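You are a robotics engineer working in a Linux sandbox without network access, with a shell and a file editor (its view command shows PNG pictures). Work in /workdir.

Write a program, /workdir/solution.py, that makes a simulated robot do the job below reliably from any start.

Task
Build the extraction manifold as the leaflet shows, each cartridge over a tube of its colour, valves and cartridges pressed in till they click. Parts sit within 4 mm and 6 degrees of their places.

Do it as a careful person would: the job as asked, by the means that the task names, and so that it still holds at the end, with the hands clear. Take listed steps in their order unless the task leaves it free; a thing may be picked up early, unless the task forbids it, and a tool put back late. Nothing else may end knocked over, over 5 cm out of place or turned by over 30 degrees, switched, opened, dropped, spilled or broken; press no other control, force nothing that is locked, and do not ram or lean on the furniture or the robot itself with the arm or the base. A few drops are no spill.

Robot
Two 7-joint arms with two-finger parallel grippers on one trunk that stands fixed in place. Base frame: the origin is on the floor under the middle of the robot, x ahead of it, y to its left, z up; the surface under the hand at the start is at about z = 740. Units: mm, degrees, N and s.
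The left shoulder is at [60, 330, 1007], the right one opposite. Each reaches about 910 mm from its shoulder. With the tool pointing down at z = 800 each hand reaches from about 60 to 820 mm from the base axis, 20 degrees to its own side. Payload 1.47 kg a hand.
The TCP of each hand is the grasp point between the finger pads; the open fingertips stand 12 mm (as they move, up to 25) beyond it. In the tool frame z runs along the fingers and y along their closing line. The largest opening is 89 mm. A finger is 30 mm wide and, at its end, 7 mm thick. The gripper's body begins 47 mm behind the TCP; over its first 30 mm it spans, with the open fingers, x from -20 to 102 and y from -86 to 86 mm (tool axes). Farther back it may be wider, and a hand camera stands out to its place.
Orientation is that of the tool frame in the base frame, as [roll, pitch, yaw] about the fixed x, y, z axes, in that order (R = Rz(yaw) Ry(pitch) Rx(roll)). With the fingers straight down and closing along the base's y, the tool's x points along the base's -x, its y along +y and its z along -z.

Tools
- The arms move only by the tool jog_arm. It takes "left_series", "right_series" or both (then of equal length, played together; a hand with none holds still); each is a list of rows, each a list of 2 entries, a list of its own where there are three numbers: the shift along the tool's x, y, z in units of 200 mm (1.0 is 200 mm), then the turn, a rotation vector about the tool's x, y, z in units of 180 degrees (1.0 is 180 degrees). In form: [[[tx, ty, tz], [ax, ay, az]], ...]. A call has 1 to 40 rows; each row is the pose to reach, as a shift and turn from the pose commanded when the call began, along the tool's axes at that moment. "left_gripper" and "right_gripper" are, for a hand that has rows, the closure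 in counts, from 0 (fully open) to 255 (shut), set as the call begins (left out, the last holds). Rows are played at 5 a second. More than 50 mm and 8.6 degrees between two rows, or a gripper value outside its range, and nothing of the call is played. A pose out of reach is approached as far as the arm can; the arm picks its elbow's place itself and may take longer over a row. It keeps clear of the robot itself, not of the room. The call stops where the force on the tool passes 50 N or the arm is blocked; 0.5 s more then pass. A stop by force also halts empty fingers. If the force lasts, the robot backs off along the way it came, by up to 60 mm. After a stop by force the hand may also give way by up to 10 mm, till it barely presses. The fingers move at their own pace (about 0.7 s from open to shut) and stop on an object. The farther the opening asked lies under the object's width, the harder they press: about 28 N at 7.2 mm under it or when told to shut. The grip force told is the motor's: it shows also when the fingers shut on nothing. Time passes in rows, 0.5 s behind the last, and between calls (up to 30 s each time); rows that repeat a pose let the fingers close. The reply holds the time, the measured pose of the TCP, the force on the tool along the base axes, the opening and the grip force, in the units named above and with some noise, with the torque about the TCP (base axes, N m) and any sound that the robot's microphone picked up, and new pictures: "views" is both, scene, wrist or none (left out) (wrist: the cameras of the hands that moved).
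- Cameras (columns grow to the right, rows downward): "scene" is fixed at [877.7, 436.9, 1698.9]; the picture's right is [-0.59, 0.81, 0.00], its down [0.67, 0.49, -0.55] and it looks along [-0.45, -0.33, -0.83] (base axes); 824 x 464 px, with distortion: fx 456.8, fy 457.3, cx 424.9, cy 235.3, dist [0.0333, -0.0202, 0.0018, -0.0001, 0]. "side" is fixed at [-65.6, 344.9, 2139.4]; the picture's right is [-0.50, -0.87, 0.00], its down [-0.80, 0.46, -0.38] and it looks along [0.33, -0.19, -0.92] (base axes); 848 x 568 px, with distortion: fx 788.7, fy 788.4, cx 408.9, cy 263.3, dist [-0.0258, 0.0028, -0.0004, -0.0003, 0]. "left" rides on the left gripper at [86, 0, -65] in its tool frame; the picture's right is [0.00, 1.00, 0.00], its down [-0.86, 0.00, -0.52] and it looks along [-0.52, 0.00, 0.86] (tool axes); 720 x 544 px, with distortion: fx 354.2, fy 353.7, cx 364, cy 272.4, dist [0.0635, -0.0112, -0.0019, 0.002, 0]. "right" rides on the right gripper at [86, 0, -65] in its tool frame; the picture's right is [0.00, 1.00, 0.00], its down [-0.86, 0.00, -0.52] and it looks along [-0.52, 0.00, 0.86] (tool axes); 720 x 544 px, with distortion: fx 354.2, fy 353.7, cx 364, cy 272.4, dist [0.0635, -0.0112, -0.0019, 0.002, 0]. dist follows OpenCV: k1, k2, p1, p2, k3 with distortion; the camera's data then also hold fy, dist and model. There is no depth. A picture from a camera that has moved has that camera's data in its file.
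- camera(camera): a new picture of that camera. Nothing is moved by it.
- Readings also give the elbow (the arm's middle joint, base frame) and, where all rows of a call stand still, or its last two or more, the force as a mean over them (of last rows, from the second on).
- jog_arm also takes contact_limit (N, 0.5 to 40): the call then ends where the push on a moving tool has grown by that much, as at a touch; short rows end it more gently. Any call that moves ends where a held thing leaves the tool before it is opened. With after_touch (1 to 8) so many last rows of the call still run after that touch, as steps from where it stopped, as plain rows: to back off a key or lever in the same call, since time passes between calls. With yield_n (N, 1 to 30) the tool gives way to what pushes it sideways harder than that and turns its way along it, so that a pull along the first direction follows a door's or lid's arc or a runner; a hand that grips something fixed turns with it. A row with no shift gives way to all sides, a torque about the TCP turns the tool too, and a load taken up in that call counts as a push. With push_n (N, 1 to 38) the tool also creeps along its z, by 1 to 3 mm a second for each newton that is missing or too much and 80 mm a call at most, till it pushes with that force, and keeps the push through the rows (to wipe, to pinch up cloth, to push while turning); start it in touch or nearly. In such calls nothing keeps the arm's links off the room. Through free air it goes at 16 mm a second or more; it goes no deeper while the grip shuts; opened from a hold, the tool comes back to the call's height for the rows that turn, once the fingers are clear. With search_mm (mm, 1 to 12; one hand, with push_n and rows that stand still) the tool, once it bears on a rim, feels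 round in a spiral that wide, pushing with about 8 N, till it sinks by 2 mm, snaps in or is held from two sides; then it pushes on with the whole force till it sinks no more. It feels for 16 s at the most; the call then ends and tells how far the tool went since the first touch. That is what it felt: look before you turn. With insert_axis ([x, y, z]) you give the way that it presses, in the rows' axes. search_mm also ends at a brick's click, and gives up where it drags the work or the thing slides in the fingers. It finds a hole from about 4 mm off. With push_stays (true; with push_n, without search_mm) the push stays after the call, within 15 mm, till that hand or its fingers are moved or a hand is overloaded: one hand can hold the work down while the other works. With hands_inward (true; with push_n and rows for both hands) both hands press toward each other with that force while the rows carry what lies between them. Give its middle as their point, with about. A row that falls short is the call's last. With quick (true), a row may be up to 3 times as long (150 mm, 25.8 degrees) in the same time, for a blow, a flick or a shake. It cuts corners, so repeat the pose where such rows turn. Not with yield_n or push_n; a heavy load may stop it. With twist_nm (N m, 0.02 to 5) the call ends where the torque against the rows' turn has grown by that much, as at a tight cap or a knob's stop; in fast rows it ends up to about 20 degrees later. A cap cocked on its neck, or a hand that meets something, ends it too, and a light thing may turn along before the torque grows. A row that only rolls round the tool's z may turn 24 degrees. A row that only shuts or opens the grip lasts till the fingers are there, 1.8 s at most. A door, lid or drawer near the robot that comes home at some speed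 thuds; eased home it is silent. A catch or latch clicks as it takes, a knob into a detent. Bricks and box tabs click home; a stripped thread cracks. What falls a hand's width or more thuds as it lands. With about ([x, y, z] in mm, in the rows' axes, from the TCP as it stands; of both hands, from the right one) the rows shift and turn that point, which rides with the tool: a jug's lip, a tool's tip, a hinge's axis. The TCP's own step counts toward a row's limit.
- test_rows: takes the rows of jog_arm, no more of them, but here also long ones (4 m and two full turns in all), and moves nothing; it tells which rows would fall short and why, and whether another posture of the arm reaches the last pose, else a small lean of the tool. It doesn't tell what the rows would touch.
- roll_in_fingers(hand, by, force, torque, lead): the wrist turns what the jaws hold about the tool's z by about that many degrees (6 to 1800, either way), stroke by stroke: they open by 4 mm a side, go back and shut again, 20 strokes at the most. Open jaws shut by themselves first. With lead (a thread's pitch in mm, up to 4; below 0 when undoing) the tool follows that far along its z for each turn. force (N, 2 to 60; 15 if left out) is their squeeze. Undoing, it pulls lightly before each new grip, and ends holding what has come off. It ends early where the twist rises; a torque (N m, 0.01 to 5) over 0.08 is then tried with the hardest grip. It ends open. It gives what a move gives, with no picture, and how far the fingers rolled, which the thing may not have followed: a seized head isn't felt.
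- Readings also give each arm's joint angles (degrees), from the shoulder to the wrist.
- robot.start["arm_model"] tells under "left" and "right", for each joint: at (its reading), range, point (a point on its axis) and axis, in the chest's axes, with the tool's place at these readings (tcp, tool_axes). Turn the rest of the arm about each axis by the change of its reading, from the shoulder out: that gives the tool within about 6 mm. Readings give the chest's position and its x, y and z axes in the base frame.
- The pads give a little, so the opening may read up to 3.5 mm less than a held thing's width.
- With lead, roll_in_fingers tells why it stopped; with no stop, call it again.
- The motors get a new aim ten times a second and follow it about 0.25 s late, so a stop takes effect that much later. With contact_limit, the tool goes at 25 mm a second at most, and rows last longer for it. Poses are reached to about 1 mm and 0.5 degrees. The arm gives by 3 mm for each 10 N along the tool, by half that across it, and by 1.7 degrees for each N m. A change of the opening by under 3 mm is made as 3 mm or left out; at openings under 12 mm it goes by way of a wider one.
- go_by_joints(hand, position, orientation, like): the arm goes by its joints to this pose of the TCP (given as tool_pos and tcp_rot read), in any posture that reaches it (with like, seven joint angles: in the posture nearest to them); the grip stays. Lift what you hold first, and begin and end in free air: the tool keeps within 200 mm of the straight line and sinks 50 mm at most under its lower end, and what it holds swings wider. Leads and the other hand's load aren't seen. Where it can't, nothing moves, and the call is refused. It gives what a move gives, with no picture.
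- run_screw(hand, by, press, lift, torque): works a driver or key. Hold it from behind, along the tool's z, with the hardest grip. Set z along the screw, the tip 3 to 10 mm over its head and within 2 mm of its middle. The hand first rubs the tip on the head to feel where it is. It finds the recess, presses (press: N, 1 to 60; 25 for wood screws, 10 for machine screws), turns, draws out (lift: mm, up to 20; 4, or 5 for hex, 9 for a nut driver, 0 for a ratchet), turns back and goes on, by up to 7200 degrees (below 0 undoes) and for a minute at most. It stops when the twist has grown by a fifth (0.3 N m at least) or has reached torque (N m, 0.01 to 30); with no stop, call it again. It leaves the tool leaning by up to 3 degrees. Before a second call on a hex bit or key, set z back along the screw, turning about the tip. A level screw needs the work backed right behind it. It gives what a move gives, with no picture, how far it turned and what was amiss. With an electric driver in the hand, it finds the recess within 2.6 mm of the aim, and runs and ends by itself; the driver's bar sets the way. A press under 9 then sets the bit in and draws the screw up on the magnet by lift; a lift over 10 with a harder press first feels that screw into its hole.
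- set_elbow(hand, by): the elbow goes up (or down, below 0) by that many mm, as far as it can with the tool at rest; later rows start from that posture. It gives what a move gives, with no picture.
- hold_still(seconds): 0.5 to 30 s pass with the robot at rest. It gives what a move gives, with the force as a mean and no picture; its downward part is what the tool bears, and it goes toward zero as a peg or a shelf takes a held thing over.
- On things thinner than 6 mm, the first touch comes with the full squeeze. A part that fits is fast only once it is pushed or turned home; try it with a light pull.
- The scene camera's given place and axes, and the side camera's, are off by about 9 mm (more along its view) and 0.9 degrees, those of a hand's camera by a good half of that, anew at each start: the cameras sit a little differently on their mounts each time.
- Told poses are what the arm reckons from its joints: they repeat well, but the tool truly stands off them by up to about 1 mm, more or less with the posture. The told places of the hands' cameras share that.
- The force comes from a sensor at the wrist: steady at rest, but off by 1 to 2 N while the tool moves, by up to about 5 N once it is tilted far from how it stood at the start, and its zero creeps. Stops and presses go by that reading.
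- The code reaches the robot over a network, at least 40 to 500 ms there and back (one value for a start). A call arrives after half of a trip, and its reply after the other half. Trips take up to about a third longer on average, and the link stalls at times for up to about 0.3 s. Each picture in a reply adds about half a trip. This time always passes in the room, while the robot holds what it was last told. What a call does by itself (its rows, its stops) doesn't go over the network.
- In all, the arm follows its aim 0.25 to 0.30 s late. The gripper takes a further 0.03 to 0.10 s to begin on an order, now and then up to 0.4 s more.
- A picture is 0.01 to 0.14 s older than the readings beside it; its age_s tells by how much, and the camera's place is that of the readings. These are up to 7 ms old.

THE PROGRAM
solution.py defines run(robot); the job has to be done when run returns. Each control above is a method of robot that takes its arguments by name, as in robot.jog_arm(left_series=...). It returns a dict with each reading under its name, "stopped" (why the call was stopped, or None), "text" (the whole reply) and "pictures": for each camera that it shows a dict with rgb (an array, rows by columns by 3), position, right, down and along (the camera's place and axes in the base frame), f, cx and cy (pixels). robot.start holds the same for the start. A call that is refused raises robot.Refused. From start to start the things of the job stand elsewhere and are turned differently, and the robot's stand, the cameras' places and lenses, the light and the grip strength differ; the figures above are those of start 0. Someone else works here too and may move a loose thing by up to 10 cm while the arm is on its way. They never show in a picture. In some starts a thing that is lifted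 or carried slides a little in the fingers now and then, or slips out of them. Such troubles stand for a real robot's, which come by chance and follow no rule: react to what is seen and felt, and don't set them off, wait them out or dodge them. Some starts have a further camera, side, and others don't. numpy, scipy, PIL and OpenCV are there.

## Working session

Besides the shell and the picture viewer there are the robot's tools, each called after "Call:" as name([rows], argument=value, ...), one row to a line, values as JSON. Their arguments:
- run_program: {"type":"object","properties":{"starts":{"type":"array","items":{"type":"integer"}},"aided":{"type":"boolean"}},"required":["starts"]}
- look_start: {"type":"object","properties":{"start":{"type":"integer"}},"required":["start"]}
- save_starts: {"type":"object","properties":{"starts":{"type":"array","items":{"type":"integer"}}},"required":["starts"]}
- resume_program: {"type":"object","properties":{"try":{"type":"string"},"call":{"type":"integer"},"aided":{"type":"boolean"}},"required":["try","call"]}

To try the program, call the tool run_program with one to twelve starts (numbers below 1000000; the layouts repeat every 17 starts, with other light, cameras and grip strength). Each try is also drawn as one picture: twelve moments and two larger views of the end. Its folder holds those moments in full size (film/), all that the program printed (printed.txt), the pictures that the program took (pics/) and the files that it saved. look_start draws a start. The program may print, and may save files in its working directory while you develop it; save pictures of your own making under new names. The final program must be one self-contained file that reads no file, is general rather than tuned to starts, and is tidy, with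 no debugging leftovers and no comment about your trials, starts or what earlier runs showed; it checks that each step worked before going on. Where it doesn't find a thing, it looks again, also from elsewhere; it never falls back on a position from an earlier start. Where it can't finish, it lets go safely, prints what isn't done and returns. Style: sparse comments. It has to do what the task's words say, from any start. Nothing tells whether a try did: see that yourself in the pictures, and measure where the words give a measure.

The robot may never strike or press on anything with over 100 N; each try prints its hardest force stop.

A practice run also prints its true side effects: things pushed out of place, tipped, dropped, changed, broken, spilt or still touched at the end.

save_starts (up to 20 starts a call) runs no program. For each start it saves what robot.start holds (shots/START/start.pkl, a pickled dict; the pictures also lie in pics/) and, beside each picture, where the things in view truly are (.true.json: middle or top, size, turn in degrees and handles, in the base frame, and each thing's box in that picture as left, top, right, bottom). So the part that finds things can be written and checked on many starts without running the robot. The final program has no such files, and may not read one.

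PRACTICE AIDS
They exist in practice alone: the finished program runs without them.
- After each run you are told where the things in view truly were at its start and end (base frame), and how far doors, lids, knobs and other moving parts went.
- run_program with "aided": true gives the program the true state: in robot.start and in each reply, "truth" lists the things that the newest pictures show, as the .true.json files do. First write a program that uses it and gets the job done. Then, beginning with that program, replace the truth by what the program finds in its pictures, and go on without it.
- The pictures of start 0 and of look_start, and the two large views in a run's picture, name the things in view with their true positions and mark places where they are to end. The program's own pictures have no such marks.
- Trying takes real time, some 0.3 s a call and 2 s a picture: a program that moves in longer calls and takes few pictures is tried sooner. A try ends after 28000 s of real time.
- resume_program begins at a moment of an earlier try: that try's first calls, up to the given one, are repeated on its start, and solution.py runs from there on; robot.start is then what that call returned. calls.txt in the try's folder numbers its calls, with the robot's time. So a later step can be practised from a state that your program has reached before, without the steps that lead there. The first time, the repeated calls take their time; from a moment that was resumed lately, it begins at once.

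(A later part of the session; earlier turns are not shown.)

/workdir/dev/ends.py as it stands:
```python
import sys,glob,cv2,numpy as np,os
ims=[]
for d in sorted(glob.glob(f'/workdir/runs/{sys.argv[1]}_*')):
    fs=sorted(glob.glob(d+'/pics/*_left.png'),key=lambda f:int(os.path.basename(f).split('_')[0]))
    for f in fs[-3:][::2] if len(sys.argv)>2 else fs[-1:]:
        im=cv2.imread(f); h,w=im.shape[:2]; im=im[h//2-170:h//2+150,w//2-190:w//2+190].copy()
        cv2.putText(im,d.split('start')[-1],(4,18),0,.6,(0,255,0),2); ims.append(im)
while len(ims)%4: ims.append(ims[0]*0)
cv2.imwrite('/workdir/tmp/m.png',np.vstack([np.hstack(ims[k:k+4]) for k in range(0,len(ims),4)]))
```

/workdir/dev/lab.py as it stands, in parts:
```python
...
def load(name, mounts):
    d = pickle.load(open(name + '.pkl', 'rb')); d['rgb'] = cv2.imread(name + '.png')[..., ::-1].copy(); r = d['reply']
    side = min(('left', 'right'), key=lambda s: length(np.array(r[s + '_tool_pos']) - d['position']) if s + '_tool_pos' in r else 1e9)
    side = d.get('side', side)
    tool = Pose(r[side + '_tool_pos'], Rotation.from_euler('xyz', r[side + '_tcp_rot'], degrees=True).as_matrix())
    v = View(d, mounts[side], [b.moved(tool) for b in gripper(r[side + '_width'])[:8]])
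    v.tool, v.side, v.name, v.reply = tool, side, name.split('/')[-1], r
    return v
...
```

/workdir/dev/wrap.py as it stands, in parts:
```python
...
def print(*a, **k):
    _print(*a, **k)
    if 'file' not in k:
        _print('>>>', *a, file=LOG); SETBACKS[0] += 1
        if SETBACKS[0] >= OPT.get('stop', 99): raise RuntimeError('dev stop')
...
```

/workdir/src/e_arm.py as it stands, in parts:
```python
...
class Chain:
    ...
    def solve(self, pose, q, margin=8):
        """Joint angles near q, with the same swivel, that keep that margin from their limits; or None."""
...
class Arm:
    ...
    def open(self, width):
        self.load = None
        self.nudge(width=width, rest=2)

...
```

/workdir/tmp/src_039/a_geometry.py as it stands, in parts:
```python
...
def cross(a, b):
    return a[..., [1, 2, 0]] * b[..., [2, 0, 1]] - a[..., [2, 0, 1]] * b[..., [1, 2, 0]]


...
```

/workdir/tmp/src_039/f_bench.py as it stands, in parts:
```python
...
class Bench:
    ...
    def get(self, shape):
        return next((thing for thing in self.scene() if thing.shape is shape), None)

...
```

Call:
run_program(starts=[210,211,212,213,214,215,216,217,218,219,220,221], aided=false)

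```text
start 210: the program ran to its end; ended at 2154 s after 977 calls; force stops 1, the hardest at 50 N; side effects: none; picture: runs/040_start210/film.png
truly, at the start (base frame, mm): manifold tank middle [473.0, 214.0, 796.0], turned 89.0 degrees; collection rack middle [643.0, 420.0, 788.0], turned -155.0 degrees; manifold lid middle [442.0, 441.0, 770.0], turned 158.0 degrees; red collection tube middle [670.0, -94.0, 787.0], turned 96.0 degrees; yellow collection tube middle [657.0, 26.0, 787.0], turned 96.0 degrees; blue collection tube middle [678.0, -173.0, 787.0], turned 96.0 degrees; red collection tube middle [661.0, -14.0, 787.0], turned 96.0 degrees; yellow collection tube middle [674.0, -133.0, 787.0], turned 96.0 degrees; blue collection tube middle [665.0, -54.0, 787.0], turned 96.0 degrees; slip valve middle [338.0, 275.0, 748.0], turned -43.0 degrees; slip valve middle [684.0, -290.0, 748.0], turned -64.0 degrees; slip valve middle [349.0, 209.0, 748.0], turned 43.0 degrees; slip valve middle [362.0, -191.0, 748.0], turned 139.0 degrees; slip valve middle [356.0, -137.0, 745.0], turned 113.0 degrees; slip valve middle [587.0, -260.0, 745.0], turned 1.0 degrees; red sorbent cartridge middle [709.0, 262.0, 749.0], turned 79.0 degrees
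truly, at the end (base frame, mm): manifold tank middle [473.0, 214.0, 796.0], turned 89.0 degrees; collection rack middle [460.0, 214.0, 799.0], turned -91.0 degrees; manifold lid middle [459.0, 215.0, 858.0], turned 89.0 degrees; red collection tube middle [483.0, 168.0, 797.0], turned 101.0 degrees; yellow collection tube middle [436.0, 214.0, 797.0], turned 123.0 degrees; blue collection tube middle [484.0, 260.0, 797.0], turned 165.0 degrees; red collection tube middle [435.0, 169.0, 797.0], turned -24.0 degrees; yellow collection tube middle [484.0, 213.0, 797.0], turned 133.0 degrees; blue collection tube middle [436.0, 260.0, 797.0], turned 129.0 degrees; slip valve middle [439.0, 215.0, 874.0], turned 89.0 degrees; slip valve middle [438.0, 170.0, 874.0], turned 90.0 degrees; slip valve middle [439.0, 261.0, 874.0], turned 90.0 degrees; slip valve middle [487.0, 215.0, 874.0], turned 90.0 degrees; slip valve middle [487.0, 261.0, 874.0], turned 90.0 degrees; slip valve middle [486.0, 169.0, 874.0], turned 90.0 degrees; red sorbent cartridge middle [434.0, 170.0, 921.0], turned -16.0 degrees
Setback: the left hand did not get hold of the rack

start 211: the program ran to its end; ended at 2396 s after 1038 calls; force stops 1, the hardest at 50 N; side effects: none; picture: runs/040_start211/film.png
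truly, at the start (base frame, mm): manifold tank middle [559.0, 179.0, 796.0], turned 159.0 degrees; collection rack middle [694.0, 443.0, 788.0], turned 87.0 degrees; manifold lid middle [476.0, 469.0, 770.0], turned 35.0 degrees; red collection tube middle [640.0, -104.0, 787.0], turned 94.0 degrees; yellow collection tube middle [631.0, 15.0, 787.0], turned 94.0 degrees; blue collection tube middle [646.0, -184.0, 787.0], turned 94.0 degrees; red collection tube middle [634.0, -25.0, 787.0], turned 94.0 degrees; yellow collection tube middle [643.0, -144.0, 787.0], turned 94.0 degrees; blue collection tube middle [637.0, -64.0, 787.0], turned 94.0 degrees; slip valve middle [464.0, 312.0, 748.0], turned -29.0 degrees; slip valve middle [754.0, 70.0, 748.0], turned 79.0 degrees; slip valve middle [486.0, 21.0, 748.0], turned 133.0 degrees; slip valve middle [417.0, 231.0, 748.0], turned 132.0 degrees; slip valve middle [478.0, -152.0, 745.0], turned 168.0 degrees; slip valve middle [368.0, -211.0, 748.0], turned -4.0 degrees; red sorbent cartridge middle [434.0, -286.0, 749.0], turned 3.0 degrees
truly, at the end (base frame, mm): manifold tank middle [559.0, 179.0, 796.0], turned 159.0 degrees; collection rack middle [553.0, 166.0, 799.0], turned 159.0 degrees; manifold lid middle [555.0, 165.0, 858.0], turned 159.0 degrees; red collection tube middle [603.0, 173.0, 797.0], turned 171.0 degrees; yellow collection tube middle [544.0, 144.0, 797.0], turned 13.0 degrees; blue collection tube middle [518.0, 205.0, 797.0], turned -124.0 degrees; red collection tube middle [587.0, 128.0, 797.0], turned 170.0 degrees; yellow collection tube middle [561.0, 189.0, 797.0], turned -156.0 degrees; blue collection tube middle [501.0, 161.0, 797.0], turned -11.0 degrees; slip valve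 middle [590.0, 129.0, 874.0], turned 159.0 degrees; slip valve middle [607.0, 174.0, 874.0], turned 159.0 degrees; slip valve middle [521.0, 207.0, 874.0], turned 160.0 degrees; slip valve middle [547.0, 146.0, 874.0], turned 159.0 degrees; slip valve middle [564.0, 191.0, 874.0], turned 160.0 degrees; slip valve middle [504.0, 162.0, 875.0], turned 159.0 degrees; red sorbent cartridge middle [589.0, 126.0, 921.0], turned -126.0 degrees
Setback: the lid slipped out of the left hand

start 212: the program ran to its end; ended at 2338 s after 972 calls; force stops 0; side effects: none; picture: runs/040_start212/film.png
truly, at the start (base frame, mm): manifold tank middle [504.0, 180.0, 796.0], turned 59.0 degrees; collection rack middle [690.0, 405.0, 788.0], turned -177.0 degrees; manifold lid middle [466.0, 417.0, 770.0], turned 72.0 degrees; red collection tube middle [649.0, -153.0, 787.0], turned 92.0 degrees; yellow collection tube middle [645.0, -33.0, 787.0], turned 92.0 degrees; blue collection tube middle [652.0, -233.0, 787.0], turned 92.0 degrees; red collection tube middle [646.0, -73.0, 787.0], turned 92.0 degrees; yellow collection tube middle [650.0, -193.0, 787.0], turned 92.0 degrees; blue collection tube middle [648.0, -113.0, 787.0], turned 92.0 degrees; slip valve middle [357.0, 31.0, 745.0], turned 80.0 degrees; slip valve middle [479.0, 6.0, 748.0], turned -170.0 degrees; slip valve middle [429.0, 33.0, 745.0], turned -16.0 degrees; slip valve middle [391.0, -159.0, 745.0], turned 179.0 degrees; slip valve middle [365.0, 105.0, 748.0], turned 22.0 degrees; slip valve middle [528.0, -324.0, 748.0], turned -113.0 degrees; red sorbent cartridge middle [436.0, -360.0, 749.0], turned 138.0 degrees
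truly, at the end (base frame, mm): manifold tank middle [504.0, 180.0, 796.0], turned 59.0 degrees; collection rack middle [492.0, 188.0, 799.0], turned 59.0 degrees; manifold lid middle [492.0, 187.0, 858.0], turned 60.0 degrees; red collection tube middle [489.0, 137.0, 797.0], turned 71.0 degrees; yellow collection tube middle [471.0, 200.0, 797.0], turned 93.0 degrees; blue collection tube middle [536.0, 215.0, 797.0], turned 135.0 degrees; red collection tube middle [448.0, 161.0, 797.0], turned -54.0 degrees; yellow collection tube middle [512.0, 176.0, 797.0], turned 103.0 degrees; blue collection tube middle [495.0, 240.0, 797.0], turned 99.0 degrees; slip valve middle [498.0, 237.0, 874.0], turned 60.0 degrees; slip valve middle [516.0, 173.0, 874.0], turned 60.0 degrees; slip valve middle [492.0, 133.0, 874.0], turned 59.0 degrees; slip valve middle [539.0, 213.0, 874.0], turned 63.0 degrees; slip valve middle [474.0, 197.0, 875.0], turned 59.0 degrees; slip valve middle [451.0, 158.0, 875.0], turned 60.0 degrees; red sorbent cartridge middle [448.0, 159.0, 921.0], turned -29.0 degrees
Setback: the left hand did not get hold of the lid

start 213: the program ran to its end; ended at 1945 s after 940 calls; force stops 0; side effects: none; picture: runs/040_start213/film.png
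truly, at the start (base frame, mm): manifold tank middle [371.0, 257.0, 796.0], turned -169.0 degrees; collection rack middle [557.0, 351.0, 788.0], turned -78.0 degrees; manifold lid middle [452.0, 573.0, 770.0], turned 113.0 degrees; red collection tube middle [555.0, -60.0, 787.0], turned 90.0 degrees; yellow collection tube middle [555.0, 60.0, 787.0], turned 90.0 degrees; blue collection tube middle [555.0, -140.0, 787.0], turned 90.0 degrees; red collection tube middle [555.0, 20.0, 787.0], turned 90.0 degrees; yellow collection tube middle [555.0, -100.0, 787.0], turned 90.0 degrees; blue collection tube middle [555.0, -20.0, 787.0], turned 90.0 degrees; slip valve middle [579.0, 180.0, 745.0], turned 43.0 degrees; slip valve middle [251.0, -95.0, 745.0], turned 23.0 degrees; slip valve middle [677.0, 42.0, 748.0], turned -80.0 degrees; slip valve middle [289.0, -246.0, 748.0], turned 95.0 degrees; slip valve middle [391.0, -105.0, 745.0], turned -84.0 degrees; slip valve middle [258.0, -159.0, 745.0], turned 149.0 degrees; red sorbent cartridge middle [661.0, -12.0, 749.0], turned 40.0 degrees
truly, at the end (base frame, mm): manifold tank middle [371.0, 257.0, 796.0], turned -169.0 degrees; collection rack middle [373.0, 244.0, 799.0], turned -169.0 degrees; manifold lid middle [374.0, 244.0, 858.0], turned 11.0 degrees; red collection tube middle [414.0, 277.0, 797.0], turned 80.0 degrees; yellow collection tube middle [378.0, 221.0, 797.0], turned 40.0 degrees; blue collection tube middle [323.0, 258.0, 797.0], turned 85.0 degrees; red collection tube middle [423.0, 230.0, 797.0], turned 73.0 degrees; yellow collection tube middle [368.0, 268.0, 797.0], turned 52.0 degrees; blue collection tube middle [333.0, 212.0, 797.0], turned 77.0 degrees; slip valve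 middle [378.0, 224.0, 875.0], turned -168.0 degrees; slip valve middle [333.0, 215.0, 874.0], turned -168.0 degrees; slip valve middle [369.0, 271.0, 874.0], turned -167.0 degrees; slip valve middle [423.0, 233.0, 874.0], turned -169.0 degrees; slip valve middle [324.0, 261.0, 874.0], turned -169.0 degrees; slip valve middle [414.0, 280.0, 874.0], turned -168.0 degrees; red sorbent cartridge middle [424.0, 229.0, 921.0], turned -78.0 degrees

start 214: the program ran to its end; ended at 1963 s after 968 calls; force stops 0; side effects: none; picture: runs/040_start214/film.png
truly, at the start (base frame, mm): manifold tank middle [556.0, 219.0, 796.0], turned -49.0 degrees; collection rack middle [552.0, 473.0, 788.0], turned 124.0 degrees; manifold lid middle [375.0, 466.0, 770.0], turned -95.0 degrees; red collection tube middle [605.0, -60.0, 787.0], turned 90.0 degrees; yellow collection tube middle [605.0, 60.0, 787.0], turned 90.0 degrees; blue collection tube middle [605.0, -140.0, 787.0], turned 90.0 degrees; red collection tube middle [605.0, 20.0, 787.0], turned 90.0 degrees; yellow collection tube middle [605.0, -100.0, 787.0], turned 90.0 degrees; blue collection tube middle [605.0, -20.0, 787.0], turned 90.0 degrees; slip valve middle [670.0, -22.0, 745.0], turned 148.0 degrees; slip valve middle [325.0, 100.0, 745.0], turned 23.0 degrees; slip valve middle [549.0, -48.0, 748.0], turned -72.0 degrees; slip valve middle [652.0, -244.0, 748.0], turned -103.0 degrees; slip valve middle [385.0, 215.0, 745.0], turned 105.0 degrees; slip valve middle [446.0, -215.0, 745.0], turned 26.0 degrees; red sorbent cartridge middle [291.0, -59.0, 748.0], turned -124.0 degrees
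truly, at the end (base frame, mm): manifold tank middle [556.0, 219.0, 796.0], turned -49.0 degrees; collection rack middle [568.0, 228.0, 799.0], turned 131.0 degrees; manifold lid middle [568.0, 228.0, 858.0], turned -49.0 degrees; red collection tube middle [520.0, 247.0, 797.0], turned 137.0 degrees; yellow collection tube middle [586.0, 243.0, 797.0], turned 157.0 degrees; blue collection tube middle [580.0, 177.0, 797.0], turned 51.0 degrees; red collection tube middle [556.0, 279.0, 797.0], turned 131.0 degrees; yellow collection tube middle [550.0, 213.0, 797.0], turned 170.0 degrees; blue collection tube middle [616.0, 209.0, 797.0], turned 133.0 degrees; slip valve middle [517.0, 245.0, 874.0], turned -49.0 degrees; slip valve middle [547.0, 210.0, 874.0], turned -49.0 degrees; slip valve middle [578.0, 176.0, 874.0], turned -48.0 degrees; slip valve middle [553.0, 277.0, 874.0], turned -49.0 degrees; slip valve middle [614.0, 207.0, 874.0], turned -48.0 degrees; slip valve middle [584.0, 242.0, 874.0], turned -48.0 degrees; red sorbent cartridge middle [556.0, 279.0, 921.0], turned 57.0 degrees

start 215: the program ran to its end; ended at 2683 s after 1190 calls; force stops 1, the hardest at 50 N; side effects: none; picture: runs/040_start215/film.png
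truly, at the start (base frame, mm): manifold tank middle [550.0, 290.0, 796.0], turned -91.0 degrees; collection rack middle [554.0, 528.0, 788.0], turned 113.0 degrees; manifold lid middle [354.0, 533.0, 770.0], turned -42.0 degrees; red collection tube middle [586.0, 40.0, 787.0], turned 91.0 degrees; yellow collection tube middle [585.0, 160.0, 787.0], turned 91.0 degrees; blue collection tube middle [587.0, -40.0, 787.0], turned 91.0 degrees; red collection tube middle [585.0, 120.0, 787.0], turned 91.0 degrees; yellow collection tube middle [586.0, 0.0, 787.0], turned 91.0 degrees; blue collection tube middle [586.0, 80.0, 787.0], turned 91.0 degrees; slip valve middle [385.0, 3.0, 748.0], turned 135.0 degrees; slip valve middle [380.0, 367.0, 748.0], turned -69.0 degrees; slip valve middle [258.0, -71.0, 745.0], turned 97.0 degrees; slip valve middle [409.0, 188.0, 748.0], turned 90.0 degrees; slip valve middle [306.0, 209.0, 745.0], turned 28.0 degrees; slip valve middle [537.0, -171.0, 748.0], turned 125.0 degrees; red sorbent cartridge middle [399.0, 273.0, 749.0], turned -107.0 degrees
truly, at the end (base frame, mm): manifold tank middle [550.0, 290.0, 796.0], turned -91.0 degrees; collection rack middle [566.0, 288.0, 799.0], turned 89.0 degrees; manifold lid middle [564.0, 288.0, 858.0], turned -91.0 degrees; red collection tube middle [542.0, 335.0, 797.0], turned 132.0 degrees; yellow collection tube middle [589.0, 288.0, 797.0], turned 108.0 degrees; blue collection tube middle [541.0, 243.0, 797.0], turned 125.0 degrees; red collection tube middle [590.0, 334.0, 797.0], turned 111.0 degrees; yellow collection tube middle [541.0, 289.0, 797.0], turned 122.0 degrees; blue collection tube middle [589.0, 242.0, 797.0], turned 86.0 degrees; slip valve middle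 [536.0, 243.0, 874.0], turned -91.0 degrees; slip valve middle [537.0, 335.0, 874.0], turned -91.0 degrees; slip valve middle [536.0, 289.0, 874.0], turned -91.0 degrees; slip valve middle [584.0, 242.0, 874.0], turned -87.0 degrees; slip valve middle [584.0, 288.0, 874.0], turned -89.0 degrees; slip valve middle [585.0, 334.0, 874.0], turned -91.0 degrees; red sorbent cartridge middle [540.0, 335.0, 921.0], turned -15.0 degrees
Setback: the left arm found no free way
Setback: the left arm found no free way
Setback: the left arm found no free way

start 216: the program ran to its end; ended at 2198 s after 1022 calls; force stops 2, the hardest at 50 N; side effects: none; picture: runs/040_start216/film.png
truly, at the start (base frame, mm): manifold tank middle [568.0, 94.0, 796.0], turned 10.0 degrees; collection rack middle [595.0, 345.0, 788.0], turned -99.0 degrees; manifold lid middle [427.0, 382.0, 770.0], turned -80.0 degrees; red collection tube middle [655.0, -210.0, 787.0], turned 90.0 degrees; yellow collection tube middle [655.0, -90.0, 787.0], turned 90.0 degrees; blue collection tube middle [655.0, -290.0, 787.0], turned 90.0 degrees; red collection tube middle [655.0, -130.0, 787.0], turned 90.0 degrees; yellow collection tube middle [655.0, -250.0, 787.0], turned 90.0 degrees; blue collection tube middle [655.0, -170.0, 787.0], turned 90.0 degrees; slip valve middle [443.0, 35.0, 745.0], turned -19.0 degrees; slip valve middle [388.0, -381.0, 748.0], turned 146.0 degrees; slip valve middle [473.0, -34.0, 745.0], turned 148.0 degrees; slip valve middle [374.0, -274.0, 745.0], turned 107.0 degrees; slip valve middle [475.0, -322.0, 745.0], turned 71.0 degrees; slip valve middle [609.0, -369.0, 748.0], turned 116.0 degrees; red sorbent cartridge middle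 [796.0, -325.0, 749.0], turned 120.0 degrees
truly, at the end (base frame, mm): manifold tank middle [568.0, 93.0, 796.0], turned 10.0 degrees; collection rack middle [567.0, 108.0, 799.0], turned -170.0 degrees; manifold lid middle [567.0, 107.0, 858.0], turned -170.0 degrees; red collection tube middle [527.0, 76.0, 797.0], turned 23.0 degrees; yellow collection tube middle [563.0, 131.0, 797.0], turned 46.0 degrees; blue collection tube middle [617.0, 93.0, 797.0], turned 116.0 degrees; red collection tube middle [518.0, 123.0, 797.0], turned -102.0 degrees; yellow collection tube middle [572.0, 85.0, 797.0], turned 54.0 degrees; blue collection tube middle [608.0, 139.0, 797.0], turned 171.0 degrees; slip valve middle [563.0, 127.0, 874.0], turned 11.0 degrees; slip valve middle [518.0, 119.0, 875.0], turned 10.0 degrees; slip valve middle [527.0, 72.0, 874.0], turned 11.0 degrees; slip valve middle [572.0, 80.0, 874.0], turned 12.0 degrees; slip valve middle [617.0, 89.0, 874.0], turned 12.0 degrees; slip valve middle [608.0, 136.0, 874.0], turned 10.0 degrees; red sorbent cartridge middle [526.0, 75.0, 921.0], turned -57.0 degrees
Setback: the right hand does not hold the valve as it should

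start 217: the program ran to its end; ended at 2228 s after 975 calls; force stops 0; side effects: none; picture: runs/040_start217/film.png
truly, at the start (base frame, mm): manifold tank middle [546.0, 167.0, 796.0], turned -177.0 degrees; collection rack middle [529.0, 387.0, 788.0], turned -95.0 degrees; manifold lid middle [341.0, 374.0, 770.0], turned -52.0 degrees; red collection tube middle [555.0, -160.0, 787.0], turned 90.0 degrees; yellow collection tube middle [555.0, -40.0, 787.0], turned 90.0 degrees; blue collection tube middle [555.0, -240.0, 787.0], turned 90.0 degrees; red collection tube middle [555.0, -80.0, 787.0], turned 90.0 degrees; yellow collection tube middle [555.0, -200.0, 787.0], turned 90.0 degrees; blue collection tube middle [555.0, -120.0, 787.0], turned 90.0 degrees; slip valve middle [644.0, -121.0, 745.0], turned 153.0 degrees; slip valve middle [367.0, 193.0, 748.0], turned 77.0 degrees; slip valve middle [543.0, -298.0, 748.0], turned 116.0 degrees; slip valve middle [707.0, -152.0, 748.0], turned 169.0 degrees; slip valve middle [297.0, 11.0, 748.0], turned 74.0 degrees; slip valve middle [269.0, -248.0, 745.0], turned 95.0 degrees; red sorbent cartridge middle [492.0, -138.0, 749.0], turned -102.0 degrees
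truly, at the end (base frame, mm): manifold tank middle [546.0, 167.0, 796.0], turned -177.0 degrees; collection rack middle [548.0, 153.0, 799.0], turned -176.0 degrees; manifold lid middle [548.0, 153.0, 858.0], turned -177.0 degrees; red collection tube middle [593.0, 180.0, 797.0], turned 169.0 degrees; yellow collection tube middle [549.0, 128.0, 797.0], turned 40.0 degrees; blue collection tube middle [501.0, 173.0, 797.0], turned 142.0 degrees; red collection tube middle [596.0, 132.0, 797.0], turned 74.0 degrees; yellow collection tube middle [547.0, 176.0, 797.0], turned 51.0 degrees; blue collection tube middle [504.0, 126.0, 797.0], turned 77.0 degrees; slip valve middle [549.0, 132.0, 874.0], turned -177.0 degrees; slip valve middle [503.0, 130.0, 874.0], turned -177.0 degrees; slip valve middle [592.0, 183.0, 874.0], turned -178.0 degrees; slip valve middle [595.0, 135.0, 874.0], turned -178.0 degrees; slip valve middle [500.0, 178.0, 874.0], turned -177.0 degrees; slip valve middle [546.0, 180.0, 874.0], turned -177.0 degrees; red sorbent cartridge middle [592.0, 179.0, 921.0], turned -71.0 degrees

start 218: the program ran to its end; ended at 2194 s after 992 calls; force stops 2, the hardest at 50 N; side effects: none; picture: runs/040_start218/film.png
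truly, at the start (base frame, mm): manifold tank middle [550.0, 202.0, 796.0], turned 2.0 degrees; collection rack middle [616.0, 462.0, 788.0], turned -146.0 degrees; manifold lid middle [429.0, 441.0, 770.0], turned 74.0 degrees; red collection tube middle [655.0, -110.0, 787.0], turned 90.0 degrees; yellow collection tube middle [655.0, 10.0, 787.0], turned 90.0 degrees; blue collection tube middle [655.0, -190.0, 787.0], turned 90.0 degrees; red collection tube middle [655.0, -30.0, 787.0], turned 90.0 degrees; yellow collection tube middle [655.0, -150.0, 787.0], turned 90.0 degrees; blue collection tube middle [655.0, -70.0, 787.0], turned 90.0 degrees; slip valve middle [357.0, 48.0, 745.0], turned 117.0 degrees; slip valve middle [366.0, 207.0, 748.0], turned -60.0 degrees; slip valve middle [356.0, -82.0, 748.0], turned 145.0 degrees; slip valve middle [393.0, 97.0, 745.0], turned 130.0 degrees; slip valve middle [483.0, -154.0, 745.0], turned 120.0 degrees; slip valve middle [730.0, -168.0, 748.0], turned -4.0 degrees; red sorbent cartridge middle [710.0, -12.0, 754.0], turned 7.0 degrees
truly, at the end (base frame, mm): manifold tank middle [550.0, 202.0, 796.0], turned 2.0 degrees; collection rack middle [551.0, 217.0, 799.0], turned -178.0 degrees; manifold lid middle [551.0, 216.0, 858.0], turned 2.0 degrees; red collection tube middle [507.0, 192.0, 797.0], turned 10.0 degrees; yellow collection tube middle [551.0, 242.0, 797.0], turned 35.0 degrees; red collection tube middle [504.0, 239.0, 797.0], turned -117.0 degrees; yellow collection tube middle [551.0, 194.0, 797.0], turned 41.0 degrees; blue collection tube middle [597.0, 243.0, 797.0], turned -172.0 degrees; slip valve middle [506.0, 187.0, 874.0], turned 1.0 degrees; slip valve middle [504.0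, 235.0, 874.0], turned 2.0 degrees; slip valve middle [550.0, 236.0, 874.0], turned 2.0 degrees; slip valve middle [552.0, 188.0, 874.0], turned 2.0 degrees; slip valve middle [598.0, 190.0, 874.0], turned 1.0 degrees; slip valve middle [596.0, 238.0, 874.0], turned 2.0 degrees; red sorbent cartridge middle [506.0, 190.0, 921.0], turned -103.0 degrees; yellow sorbent cartridge middle [550.0, 240.0, 921.0], turned -82.0 degrees

start 219: the program ran to its end; ended at 2412 s after 1086 calls; force stops 2, the hardest at 50 N; side effects: none; picture: runs/040_start219/film.png
truly, at the start (base frame, mm): manifold tank middle [524.0, 216.0, 796.0], turned -101.0 degrees; collection rack middle [567.0, 465.0, 788.0], turned 109.0 degrees; manifold lid middle [385.0, 479.0, 770.0], turned -86.0 degrees; red collection tube middle [605.0, -60.0, 787.0], turned 90.0 degrees; yellow collection tube middle [605.0, 60.0, 787.0], turned 90.0 degrees; blue collection tube middle [605.0, -140.0, 787.0], turned 90.0 degrees; red collection tube middle [605.0, 20.0, 787.0], turned 90.0 degrees; yellow collection tube middle [605.0, -100.0, 787.0], turned 90.0 degrees; blue collection tube middle [605.0, -20.0, 787.0], turned 90.0 degrees; slip valve middle [396.0, 248.0, 748.0], turned -66.0 degrees; slip valve middle [674.0, 262.0, 745.0], turned -109.0 degrees; slip valve middle [434.0, -44.0, 748.0], turned 146.0 degrees; slip valve middle [365.0, 187.0, 745.0], turned -25.0 degrees; slip valve middle [300.0, -76.0, 745.0], turned -15.0 degrees; slip valve middle [308.0, -182.0, 748.0], turned 104.0 degrees; red sorbent cartridge middle [365.0, 133.0, 749.0], turned 52.0 degrees
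truly, at the end (base frame, mm): manifold tank middle [524.0, 216.0, 796.0], turned -101.0 degrees; collection rack middle [540.0, 212.0, 799.0], turned 79.0 degrees; manifold lid middle [539.0, 213.0, 858.0], turned -102.0 degrees; red collection tube middle [526.0, 262.0, 797.0], turned 115.0 degrees; yellow collection tube middle [564.0, 207.0, 797.0], turned 102.0 degrees; blue collection tube middle [508.0, 172.0, 797.0], turned -29.0 degrees; red collection tube middle [573.0, 252.0, 797.0], turned 108.0 degrees; yellow collection tube middle [517.0, 216.0, 797.0], turned 118.0 degrees; blue collection tube middle [555.0, 162.0, 797.0], turned 112.0 degrees; slip valve middle [550.0, 163.0, 875.0], turned -102.0 degrees; slip valve middle [569.0, 254.0, 874.0], turned -102.0 degrees; slip valve middle [503.0, 173.0, 874.0], turned -102.0 degrees; slip valve middle [512.0, 218.0, 874.0], turned -99.0 degrees; slip valve middle [559.0, 209.0, 874.0], turned -103.0 degrees; slip valve middle [522.0, 263.0, 874.0], turned -102.0 degrees; red sorbent cartridge middle [526.0, 262.0, 921.0], turned -10.0 degrees
Setback: the right hand does not hold the valve as it should
Setback: the valve slipped out of the right hand

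start 220: the program ran to its end; ended at 2318 s after 942 calls; force stops 0; side effects: none; picture: runs/040_start220/film.png
truly, at the start (base frame, mm): manifold tank middle [444.0, 159.0, 796.0], turned -148.0 degrees; collection rack middle [589.0, 347.0, 788.0], turned -171.0 degrees; manifold lid middle [389.0, 454.0, 770.0], turned -46.0 degrees; red collection tube middle [605.0, -160.0, 787.0], turned 90.0 degrees; yellow collection tube middle [605.0, -40.0, 787.0], turned 90.0 degrees; blue collection tube middle [605.0, -240.0, 787.0], turned 90.0 degrees; red collection tube middle [605.0, -80.0, 787.0], turned 90.0 degrees; yellow collection tube middle [605.0, -200.0, 787.0], turned 90.0 degrees; blue collection tube middle [605.0, -120.0, 787.0], turned 90.0 degrees; slip valve middle [317.0, -10.0, 745.0], turned 54.0 degrees; slip valve middle [307.0, -187.0, 745.0], turned 144.0 degrees; slip valve middle [654.0, 138.0, 748.0], turned -18.0 degrees; slip valve middle [409.0, 17.0, 748.0], turned -151.0 degrees; slip valve middle [510.0, 15.0, 748.0], turned -149.0 degrees; slip valve middle [429.0, -172.0, 745.0], turned 157.0 degrees; red sorbent cartridge middle [643.0, 49.0, 749.0], turned 45.0 degrees
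truly, at the end (base frame, mm): manifold tank middle [444.0, 159.0, 796.0], turned -148.0 degrees; collection rack middle [453.0, 146.0, 799.0], turned -148.0 degrees; manifold lid middle [452.0, 146.0, 858.0], turned -148.0 degrees; red collection tube middle [480.0, 190.0, 797.0], turned -166.0 degrees; yellow collection tube middle [465.0, 126.0, 797.0], turned 66.0 degrees; blue collection tube middle [402.0, 142.0, 797.0], turned -42.0 degrees; red collection tube middle [505.0, 149.0, 797.0], turned 99.0 degrees; yellow collection tube middle [440.0, 167.0, 797.0], turned 76.0 degrees; blue collection tube middle [427.0, 102.0, 797.0], turned 42.0 degrees; slip valve middle [424.0, 105.0, 874.0], turned -148.0 degrees; slip valve middle [463.0, 129.0, 874.0], turned -147.0 degrees; slip valve middle [502.0, 153.0, 874.0], turned -148.0 degrees; slip valve middle [477.0, 194.0, 874.0], turned -147.0 degrees; slip valve middle [438.0, 170.0, 874.0], turned -147.0 degrees; slip valve middle [399.0, 146.0, 874.0], turned -147.0 degrees; red sorbent cartridge middle [479.0, 191.0, 921.0], turned -58.0 degrees

start 221: the program ran to its end; ended at 2004 s after 935 calls; force stops 0; side effects: none; picture: runs/040_start221/film.png
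truly, at the start (base frame, mm): manifold tank middle [531.0, 285.0, 796.0], turned -168.0 degrees; collection rack middle [472.0, 479.0, 788.0], turned -167.0 degrees; manifold lid middle [319.0, 297.0, 770.0], turned 115.0 degrees; red collection tube middle [555.0, -110.0, 787.0], turned 90.0 degrees; yellow collection tube middle [555.0, 10.0, 787.0], turned 90.0 degrees; blue collection tube middle [555.0, -190.0, 787.0], turned 90.0 degrees; red collection tube middle [555.0, -30.0, 787.0], turned 90.0 degrees; yellow collection tube middle [555.0, -150.0, 787.0], turned 90.0 degrees; blue collection tube middle [555.0, -70.0, 787.0], turned 90.0 degrees; slip valve middle [502.0, -167.0, 748.0], turned -95.0 degrees; slip valve middle [340.0, 156.0, 748.0], turned 22.0 degrees; slip valve middle [389.0, -88.0, 748.0], turned 0.0 degrees; slip valve middle [266.0, -121.0, 748.0], turned 54.0 degrees; slip valve middle [492.0, 150.0, 748.0], turned -24.0 degrees; slip valve middle [438.0, -270.0, 748.0], turned -109.0 degrees; red sorbent cartridge middle [581.0, 137.0, 749.0], turned -25.0 degrees
truly, at the end (base frame, mm): manifold tank middle [531.0, 285.0, 796.0], turned -168.0 degrees; collection rack middle [534.0, 270.0, 799.0], turned 11.0 degrees; manifold lid middle [534.0, 271.0, 858.0], turned 12.0 degrees; red collection tube middle [575.0, 303.0, 797.0], turned 84.0 degrees; yellow collection tube middle [539.0, 247.0, 797.0], turned 44.0 degrees; blue collection tube middle [485.0, 285.0, 797.0], turned -92.0 degrees; red collection tube middle [584.0, 256.0, 797.0], turned 78.0 degrees; yellow collection tube middle [530.0, 294.0, 797.0], turned 56.0 degrees; blue collection tube middle [494.0, 238.0, 797.0], turned 81.0 degrees; slip valve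 middle [484.0, 289.0, 874.0], turned -168.0 degrees; slip valve middle [493.0, 242.0, 875.0], turned -168.0 degrees; slip valve middle [529.0, 298.0, 874.0], turned -168.0 degrees; slip valve middle [574.0, 307.0, 874.0], turned -169.0 degrees; slip valve middle [538.0, 251.0, 874.0], turned -168.0 degrees; slip valve middle [583.0, 260.0, 874.0], turned -168.0 degrees; red sorbent cartridge middle [575.0, 304.0, 921.0], turned -79.0 degrees
```

```bash
cd /workdir && python3 dev/ends.py 040 && for d in runs/040_*; do echo "$d: $(tr '\n' ';' < $d/printed.txt)"; cmp $d/solution.py solution.py; done; ls runs/040_start218/pics | tail -8; ls runs/040_start218/film
```

```text
runs/040_start210: Setback: the left hand did not get hold of the rack;
runs/040_start211: Setback: the lid slipped out of the left hand;
runs/040_start212: Setback: the left hand did not get hold of the lid;
runs/040_start213: 
runs/040_start214: 
runs/040_start215: Setback: the left arm found no free way;Setback: the left arm found no free way;Setback: the left arm found no free way;
runs/040_start216: Setback: the right hand does not hold the valve as it should;
runs/040_start217: 
runs/040_start218: 
runs/040_start219: Setback: the right hand does not hold the valve as it should;Setback: the valve slipped out of the right hand;
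runs/040_start220: 
runs/040_start221: 
977_right.json
977_right.png
979_right.json
979_right.png
992_right.json
992_right.png
995_right.json
995_right.png
00_0s.png
01_67s.png
02_140s.png
03_229s.png
04_365s.png
05_560s.png
06_767s.png
07_1054s.png
08_1301s.png
09_1602s.png
10_1870s.png
11_2194s.png
```

View /workdir/tmp/m.png

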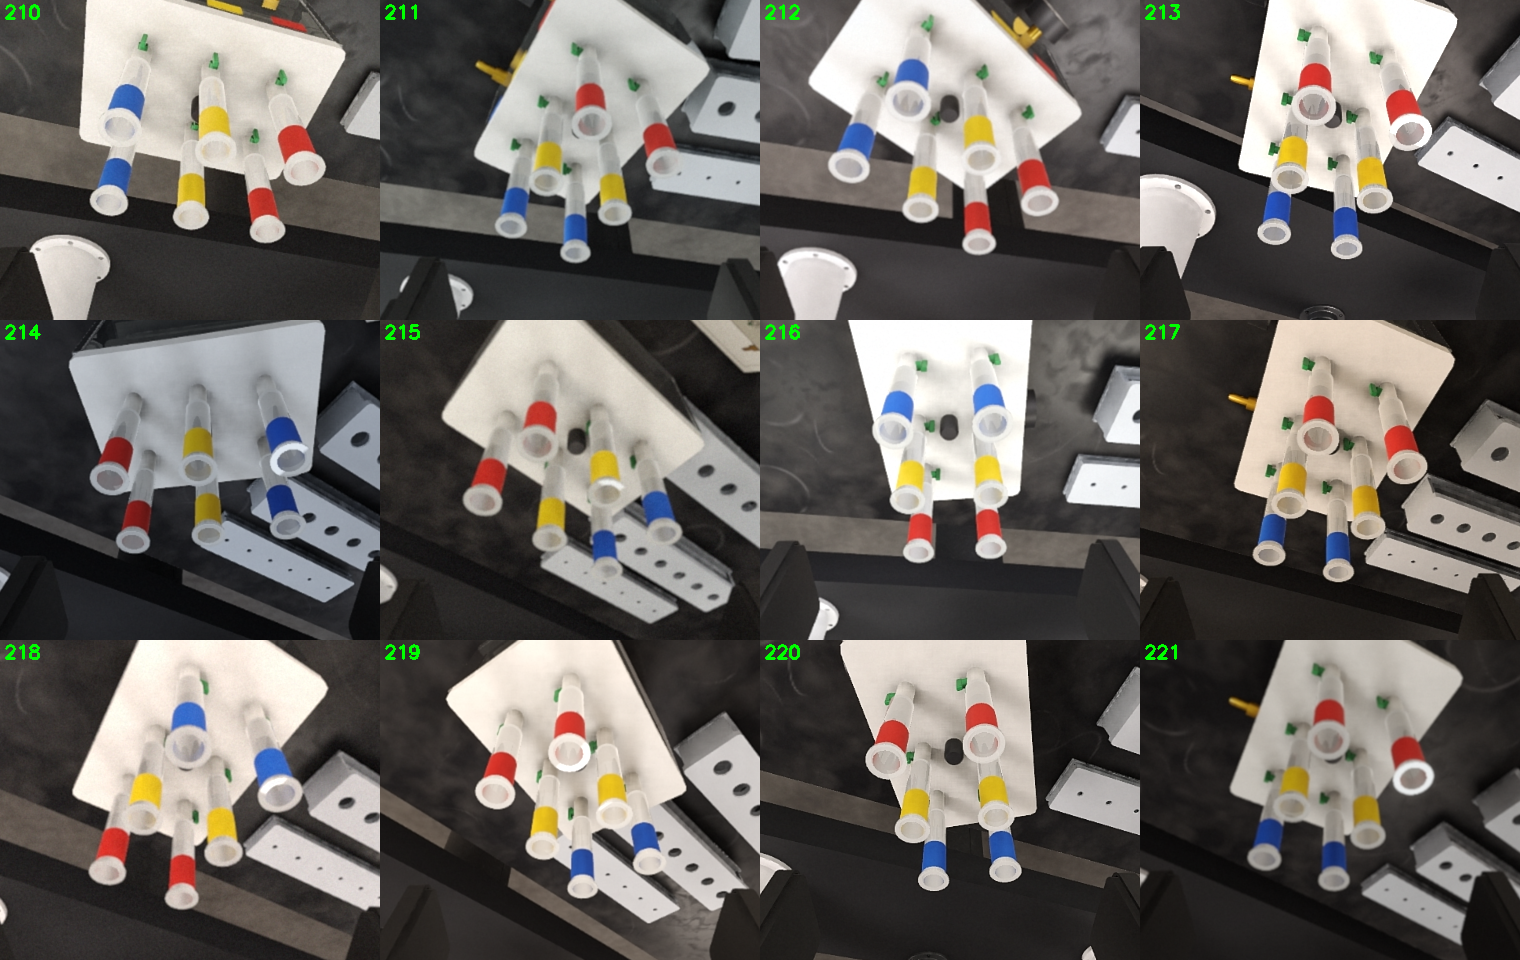

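View /workdir/runs/040_start218/film.png

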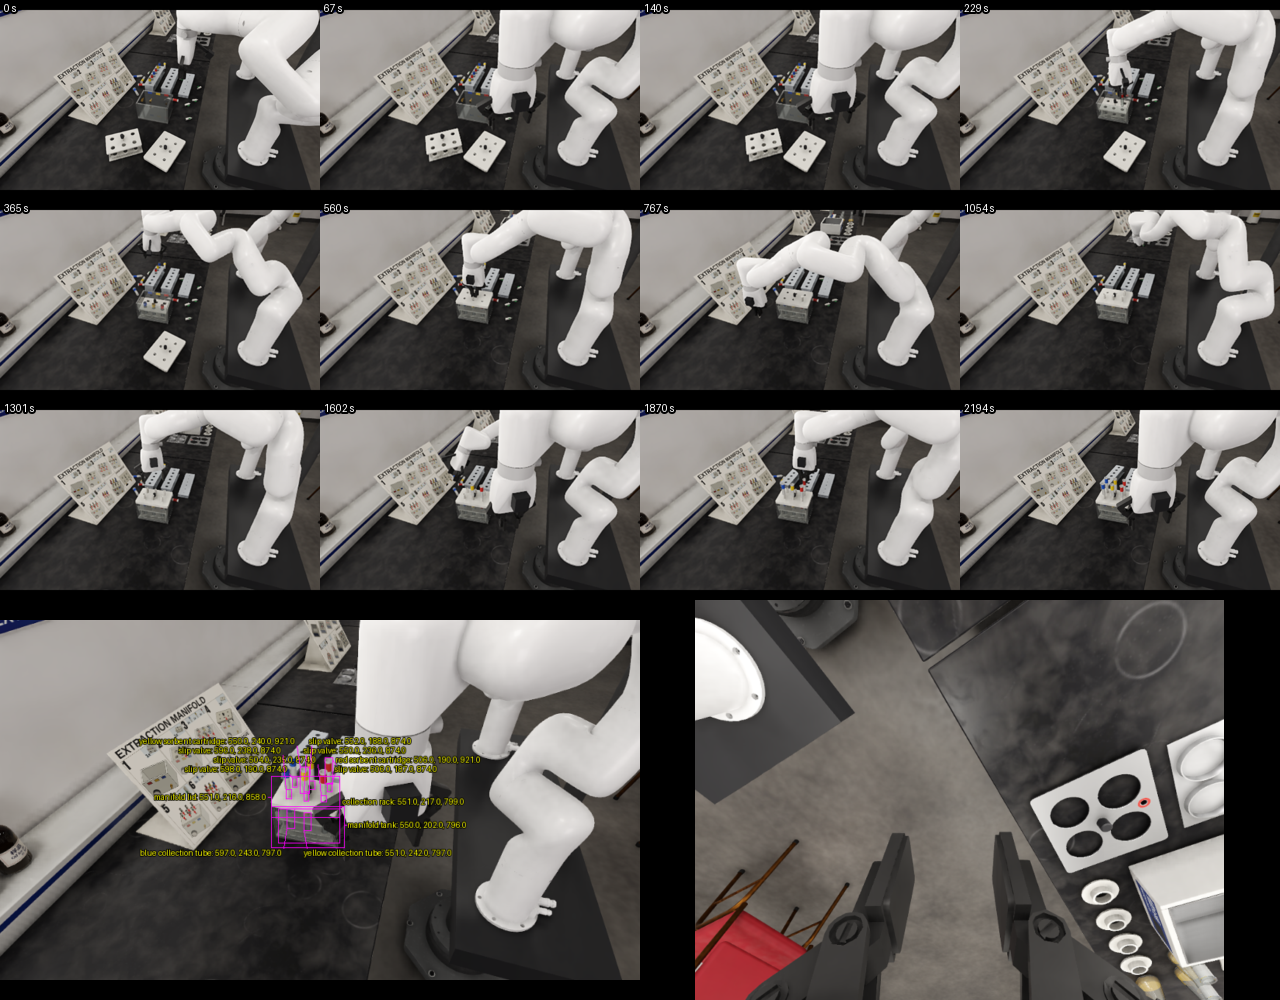

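```bash
cd /workdir && head -5 runs/040_start218/calls.txt; grep -c -i click runs/040_start218/calls.txt; awk -F'[ :,]+' 'NR>230 && NR<300' runs/040_start218/calls.txt | cut -c1-110 | grep -n -i camera | head -30; sed -n '/^def pic_view/,/^def /p' dev/replay.py; sed -n 1885,2026p solution.py
```

```text
1 2.9 s go_by_joints
2 9.6 s go_by_joints
3 10.6 s jog_arm
4 17.7 s go_by_joints
5 18.7 s jog_arm
0
    # checking

    def check(self, steps):
        """Looks at the rods of these steps and notes their faults; returns them as they are found."""
        bench, found = self.bench, {}
        marks = np.array([bench.parts[step].mark for step in steps])
        if steps[0].shape.tap:
            views = self.left.views_of(marks, 170, 30, count=4, facing=bench.tank.pose.R[:, 1])
        else:
            views = self.left.views_of(marks, 210, 40, count=3)
        bench.update_manifold(views)
        for step in steps:
            rod = bench.parts[step]
            others = [other for other in bench.parts.values() if other is not rod and other.shape is not RACK]
            found[step] = measure_seated(rod, views, screens(others))
            self.faults[step] = fault(found[step], rod, step not in self.unclicked)
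        return found

    def audit(self, steps):
        """Mends what is amiss with the rods of these steps, or takes a step back if its rod lies elsewhere."""
        bench, found = self.bench, self.check(steps)
        for _ in range(6):
            flawed = [step for step in steps if self.faults[step] not in (None, "missing") and step.shape is not TUBE]
            if not flawed:
                break
            for step in flawed:
                rod = bench.parts[step]
                if self.faults[step] != "not home":
                    self.straighten(step, found[step])
                elif self.press_top(np.r_[found[step].pose.p[:2], rod.pose.p[2]]):
                    self.unclicked.discard(step)
            found = self.check(steps)
        missing = [step for step in steps if self.faults[step] == "missing"]
        if missing:
            self.survey()
        for step in filter(self.choose, missing):
            del bench.parts[step]

    def straighten(self, step, found):
        """Sets a rod upright, and turns a valve toward its place as far as the lid's knob lets the fingers swing."""
        arm, seat, roll = self.left, self.bench.parts[step].pose, 0
        if step.shape.tap:
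            roll = np.clip(wrap(found.pose.yaw - seat.yaw), -50, 50)
        else:
            seat = self.over(seat.p)
        swing = np.clip(roll, -25, 25)
        found = found.at(Pose(found.pose.p, frame(found.pose.R[:, 2], turn(Z, swing) @ seat.R[:, 0])))
        seat = Pose(seat.p, turn(Z, swing - roll) @ seat.R)
        hands = (found.pose @ grip for grip in self.grips(step) if arm.reaches(seat @ grip, found.pose @ grip))
        grip = next(hands, None)
        if grip is None:
            return
        arm.travel(arm.above(grip, 30))
        arm.jog(grip @ Pose(-20 * Z), width=30, rest=4)
        if arm.feel(grip) < 4:
            arm.grip(found, (8, 23))
            goal = arm.carrying(seat + (found.pose.p[2] - seat.p[2]) * Z)
            for _ in range(2):
                arm.jog(goal, step=2)
        arm.open(30)
        arm.rise()

    # the whole

    def recover(self):
        """Draws the hands back and sets down what they hold."""
        left, right = self.arms
        for arm in self.arms:
            if not arm.load:
                arm.open(min(max(arm.width, 24) + 6, 89))
        if left.load and right.load:
            right.open(right.width + 24)
        if length(left.pose.p - right.pose.p) < 130:
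            for arm in self.arms[::1 if right.load else -1]:
                arm.nudge(-60 * arm.pose.R[:, 2])
        for arm in self.arms:
            arm.rise()
        for arm in self.arms:
            if arm.load:
                arm.other.park()
                self.put_away(arm)

    def persist(self, action, *arguments):
        """Carries an action out, looking at everything afresh after each setback."""
        for tries in range(9):
            if tries in (3, 6):
                self.left.barred, self.right.barred = [], []
            try:
                if tries:
                    self.recover()
                if tries or not self.bench.tank:
                    self.survey()
                action(*arguments)
                return True
            except (Setback, self.robot.Refused) as setback:
                print("Setback:", setback)
        return False

    def put(self, step):
        if step in self.bench.parts:
            return
        if step.shape in PLATES:
            self.put_plate(step)
            return
        self.fetch(step)
        held = self.left.load.pose
        if not step.shape.tap:
            held.R = frame(held.R[:, 2], X)
        (self.put_tube if step.shape is TUBE else self.plug_in)(step)

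    def build(self):
        for stage in STAGES:
            for _ in range(3):
                if not all(self.persist(self.put, step) for step in stage):
                    return
                if stage[0].shape is LID:
                    self.persist(self.sight_lid)
                elif len(stage) > 1:
                    self.persist(self.audit, stage)
                if all(step in self.bench.parts for step in stage):
                    break
            else:
                return

    def clear(self):
        for arm in self.arms:
            if arm.load:
                self.put_away(arm)
            arm.park()

    def report(self):
        for step in itertools.chain(*STAGES):
            flaw = self.faults.get(step) if step in self.bench.parts else "not put in"
            if flaw:
                print(f"Not done: the {step} is {flaw}")


def run(robot):
    job = Job(robot)
    job.build()
    job.persist(job.clear)
    job.report()
```

```bash
cd /workdir && cat > dev/bands.py <<'EOF'
"""Independent end check: triangulates the colour bands of the six cartridges in the last three close-ups."""
import sys,glob,json,os,itertools,cv2,numpy as np
from scipy.optimize import least_squares
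def blobs(im):
    hsv=cv2.cvtColor(im,cv2.COLOR_BGR2HSV); h,s,v=[hsv[...,k].astype(int) for k in range(3)]
    out={}
    for name,m in dict(red=((h<9)|(h>170))&(s>130)&(v>70),yellow=(h>17)&(h<36)&(s>120)&(v>80),blue=(h>100)&(h<125)&(s>130)&(v>60)).items():
        m=cv2.morphologyEx(m.astype(np.uint8),cv2.MORPH_OPEN,np.ones((5,5),np.uint8))
        n,lab,st,c=cv2.connectedComponentsWithStats(m)
        out[name]=[(c[k],st[k,4]) for k in range(1,n) if st[k,4]>300 and st[k,4]/(st[k,2]*st[k,3])>.45]
    return out
def ray(j,uv):
    K=np.array([[j['f'],0,j['cx']],[0,j.get('fy',j['f']),j['cy']],[0,0,1]])
    x,y=cv2.undistortPoints(np.array([[uv]],float),K,np.array(j['dist']))[0,0]
    d=x*np.array(j['right'])+y*np.array(j['down'])+np.array(j['along'])
    return np.array(j['position']),d/np.linalg.norm(d)
for d in sorted(glob.glob(f'/workdir/runs/{sys.argv[1]}_*')):
    fs=sorted(glob.glob(d+'/pics/*_left.png'),key=lambda f:int(os.path.basename(f).split('_')[0]))[-3:]
    js=[json.load(open(f[:-3]+'json')) for f in fs]; bs=[blobs(cv2.imread(f)) for f in fs]
    line=[]
    for col in ('red','yellow','blue'):
        cands=[]
        for combo in itertools.product(*[[None]+list(range(len(b[col]))) for b in bs]):
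            rays=[ray(j,b[col][k][0]) for j,b,k in zip(js,bs,combo) if k is not None]
            if len(rays)<2: continue
            A=sum(np.eye(3)-np.outer(r,r) for o,r in rays); B=sum((np.eye(3)-np.outer(r,r))@o for o,r in rays)
            p=np.linalg.solve(A,B); e=max(np.linalg.norm(np.cross(p-o,r)) for o,r in rays)
            if 900<p[2]<960 and e<4: cands.append((-len(rays),e,p,combo))
        cands.sort(key=lambda c:c[:2]); got=[]
        for c in cands:
            if all(np.linalg.norm(c[2]-g[2])>25 and not any(a is not None and a==b for a,b in zip(c[3],g[3])) for g in got): got.append(c)
        line+= [f"{col[0]}({g[2][0]:.0f},{g[2][1]:.0f},{g[2][2]:.1f})" for g in got[:2]]
    print(d[-3:],' '.join(line))
EOF
cat runs/040_start218/pics/$(ls runs/040_start218/pics | grep left.json | sort -n | tail -1); echo; python3 dev/bands.py 040
python3 - <<'EOF'
import re,glob,os
d='/workdir/runs/040_start218'
t={int(l.split()[0]):float(l.split()[1]) for l in open(d+'/calls.txt')}
fs=sorted(glob.glob(d+'/pics/*_left.png'),key=lambda f:int(os.path.basename(f).split('_')[0]))
print([(os.path.basename(f),t.get(int(os.path.basename(f).split('_')[0]))) for f in fs if 440<t.get(int(os.path.basename(f).split('_')[0]),0)<570])
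EOF
```

```text
{"position": [666.5, 286.8, 1102.8], "right": [0.5281, -0.8492, 0.0029], "down": [-0.6535, -0.4042, 0.64], "along": [-0.5423, -0.34, -0.7684], "f": 354.2, "cx": 364.0, "cy": 272.4, "fy": 353.7, "dist": [0.0635, -0.0112, -0.0019, 0.002, 0], "model": "radial", "age_s": 0.115}
210 r(431,162,929.5) r(482,161,925.8) y(431,212,929.3) y(483,211,926.4) b(431,262,929.3) b(482,263,927.7)
211 r(584,128,940.1) r(600,170,940.1) y(545,142,942.7) y(560,185,942.4) b(506,157,944.5) b(521,200,943.1)
212 r(447,160,928.8) r(491,134,926.2) y(472,203,929.4) y(516,177,926.1) b(543,219,927.3) b(498,245,929.4)
213 r(416,279,930.8) r(426,230,927.9) y(369,269,932.4) y(379,220,931.9) b(323,259,933.1) b(333,211,933.0)
214 r(517,244,928.5) r(555,278,927.5) y(549,208,927.7) y(586,242,925.5) b(582,173,926.4) b(618,206,923.4)
215 r(542,331,940.5) r(589,330,939.1) y(541,286,940.8) y(588,285,938.9) b(541,241,940.7) b(588,240,939.8)
216 r(519,126,919.9) r(527,78,918.1) y(565,134,919.5) y(573,86,916.7) b(612,142,919.2) b(621,94,915.1)
217 r(592,182,937.9) r(595,135,936.2) y(548,179,939.5) y(550,132,938.2) b(503,176,939.7) b(506,130,939.1)
218 r(502,244,937.8) r(502,192,936.6) y(551,245,936.2) y(552,193,935.0) b(601,247,933.5) b(604,194,929.2)
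219 r(527,259,934.0) r(572,250,932.9) y(562,206,933.5) y(516,216,935.1) b(554,162,934.9) b(507,172,936.2)
220 r(505,150,923.4) r(480,191,926.8) y(440,167,927.3) y(465,125,925.1) b(401,142,928.4) b(425,101,927.4)
221 r(576,307,924.6) r(586,258,923.1) y(530,297,926.7) y(540,249,926.5) b(485,287,928.3) b(494,240,927.3)
[('163_left.png', 444.8), ('172_left.png', 466.8), ('183_left.png', 492.3), ('185_left.png', 497.1), ('194_left.png', 515.4), ('205_left.png', 535.2), ('207_left.png', 541.6), ('216_left.png', 557.4)]
```

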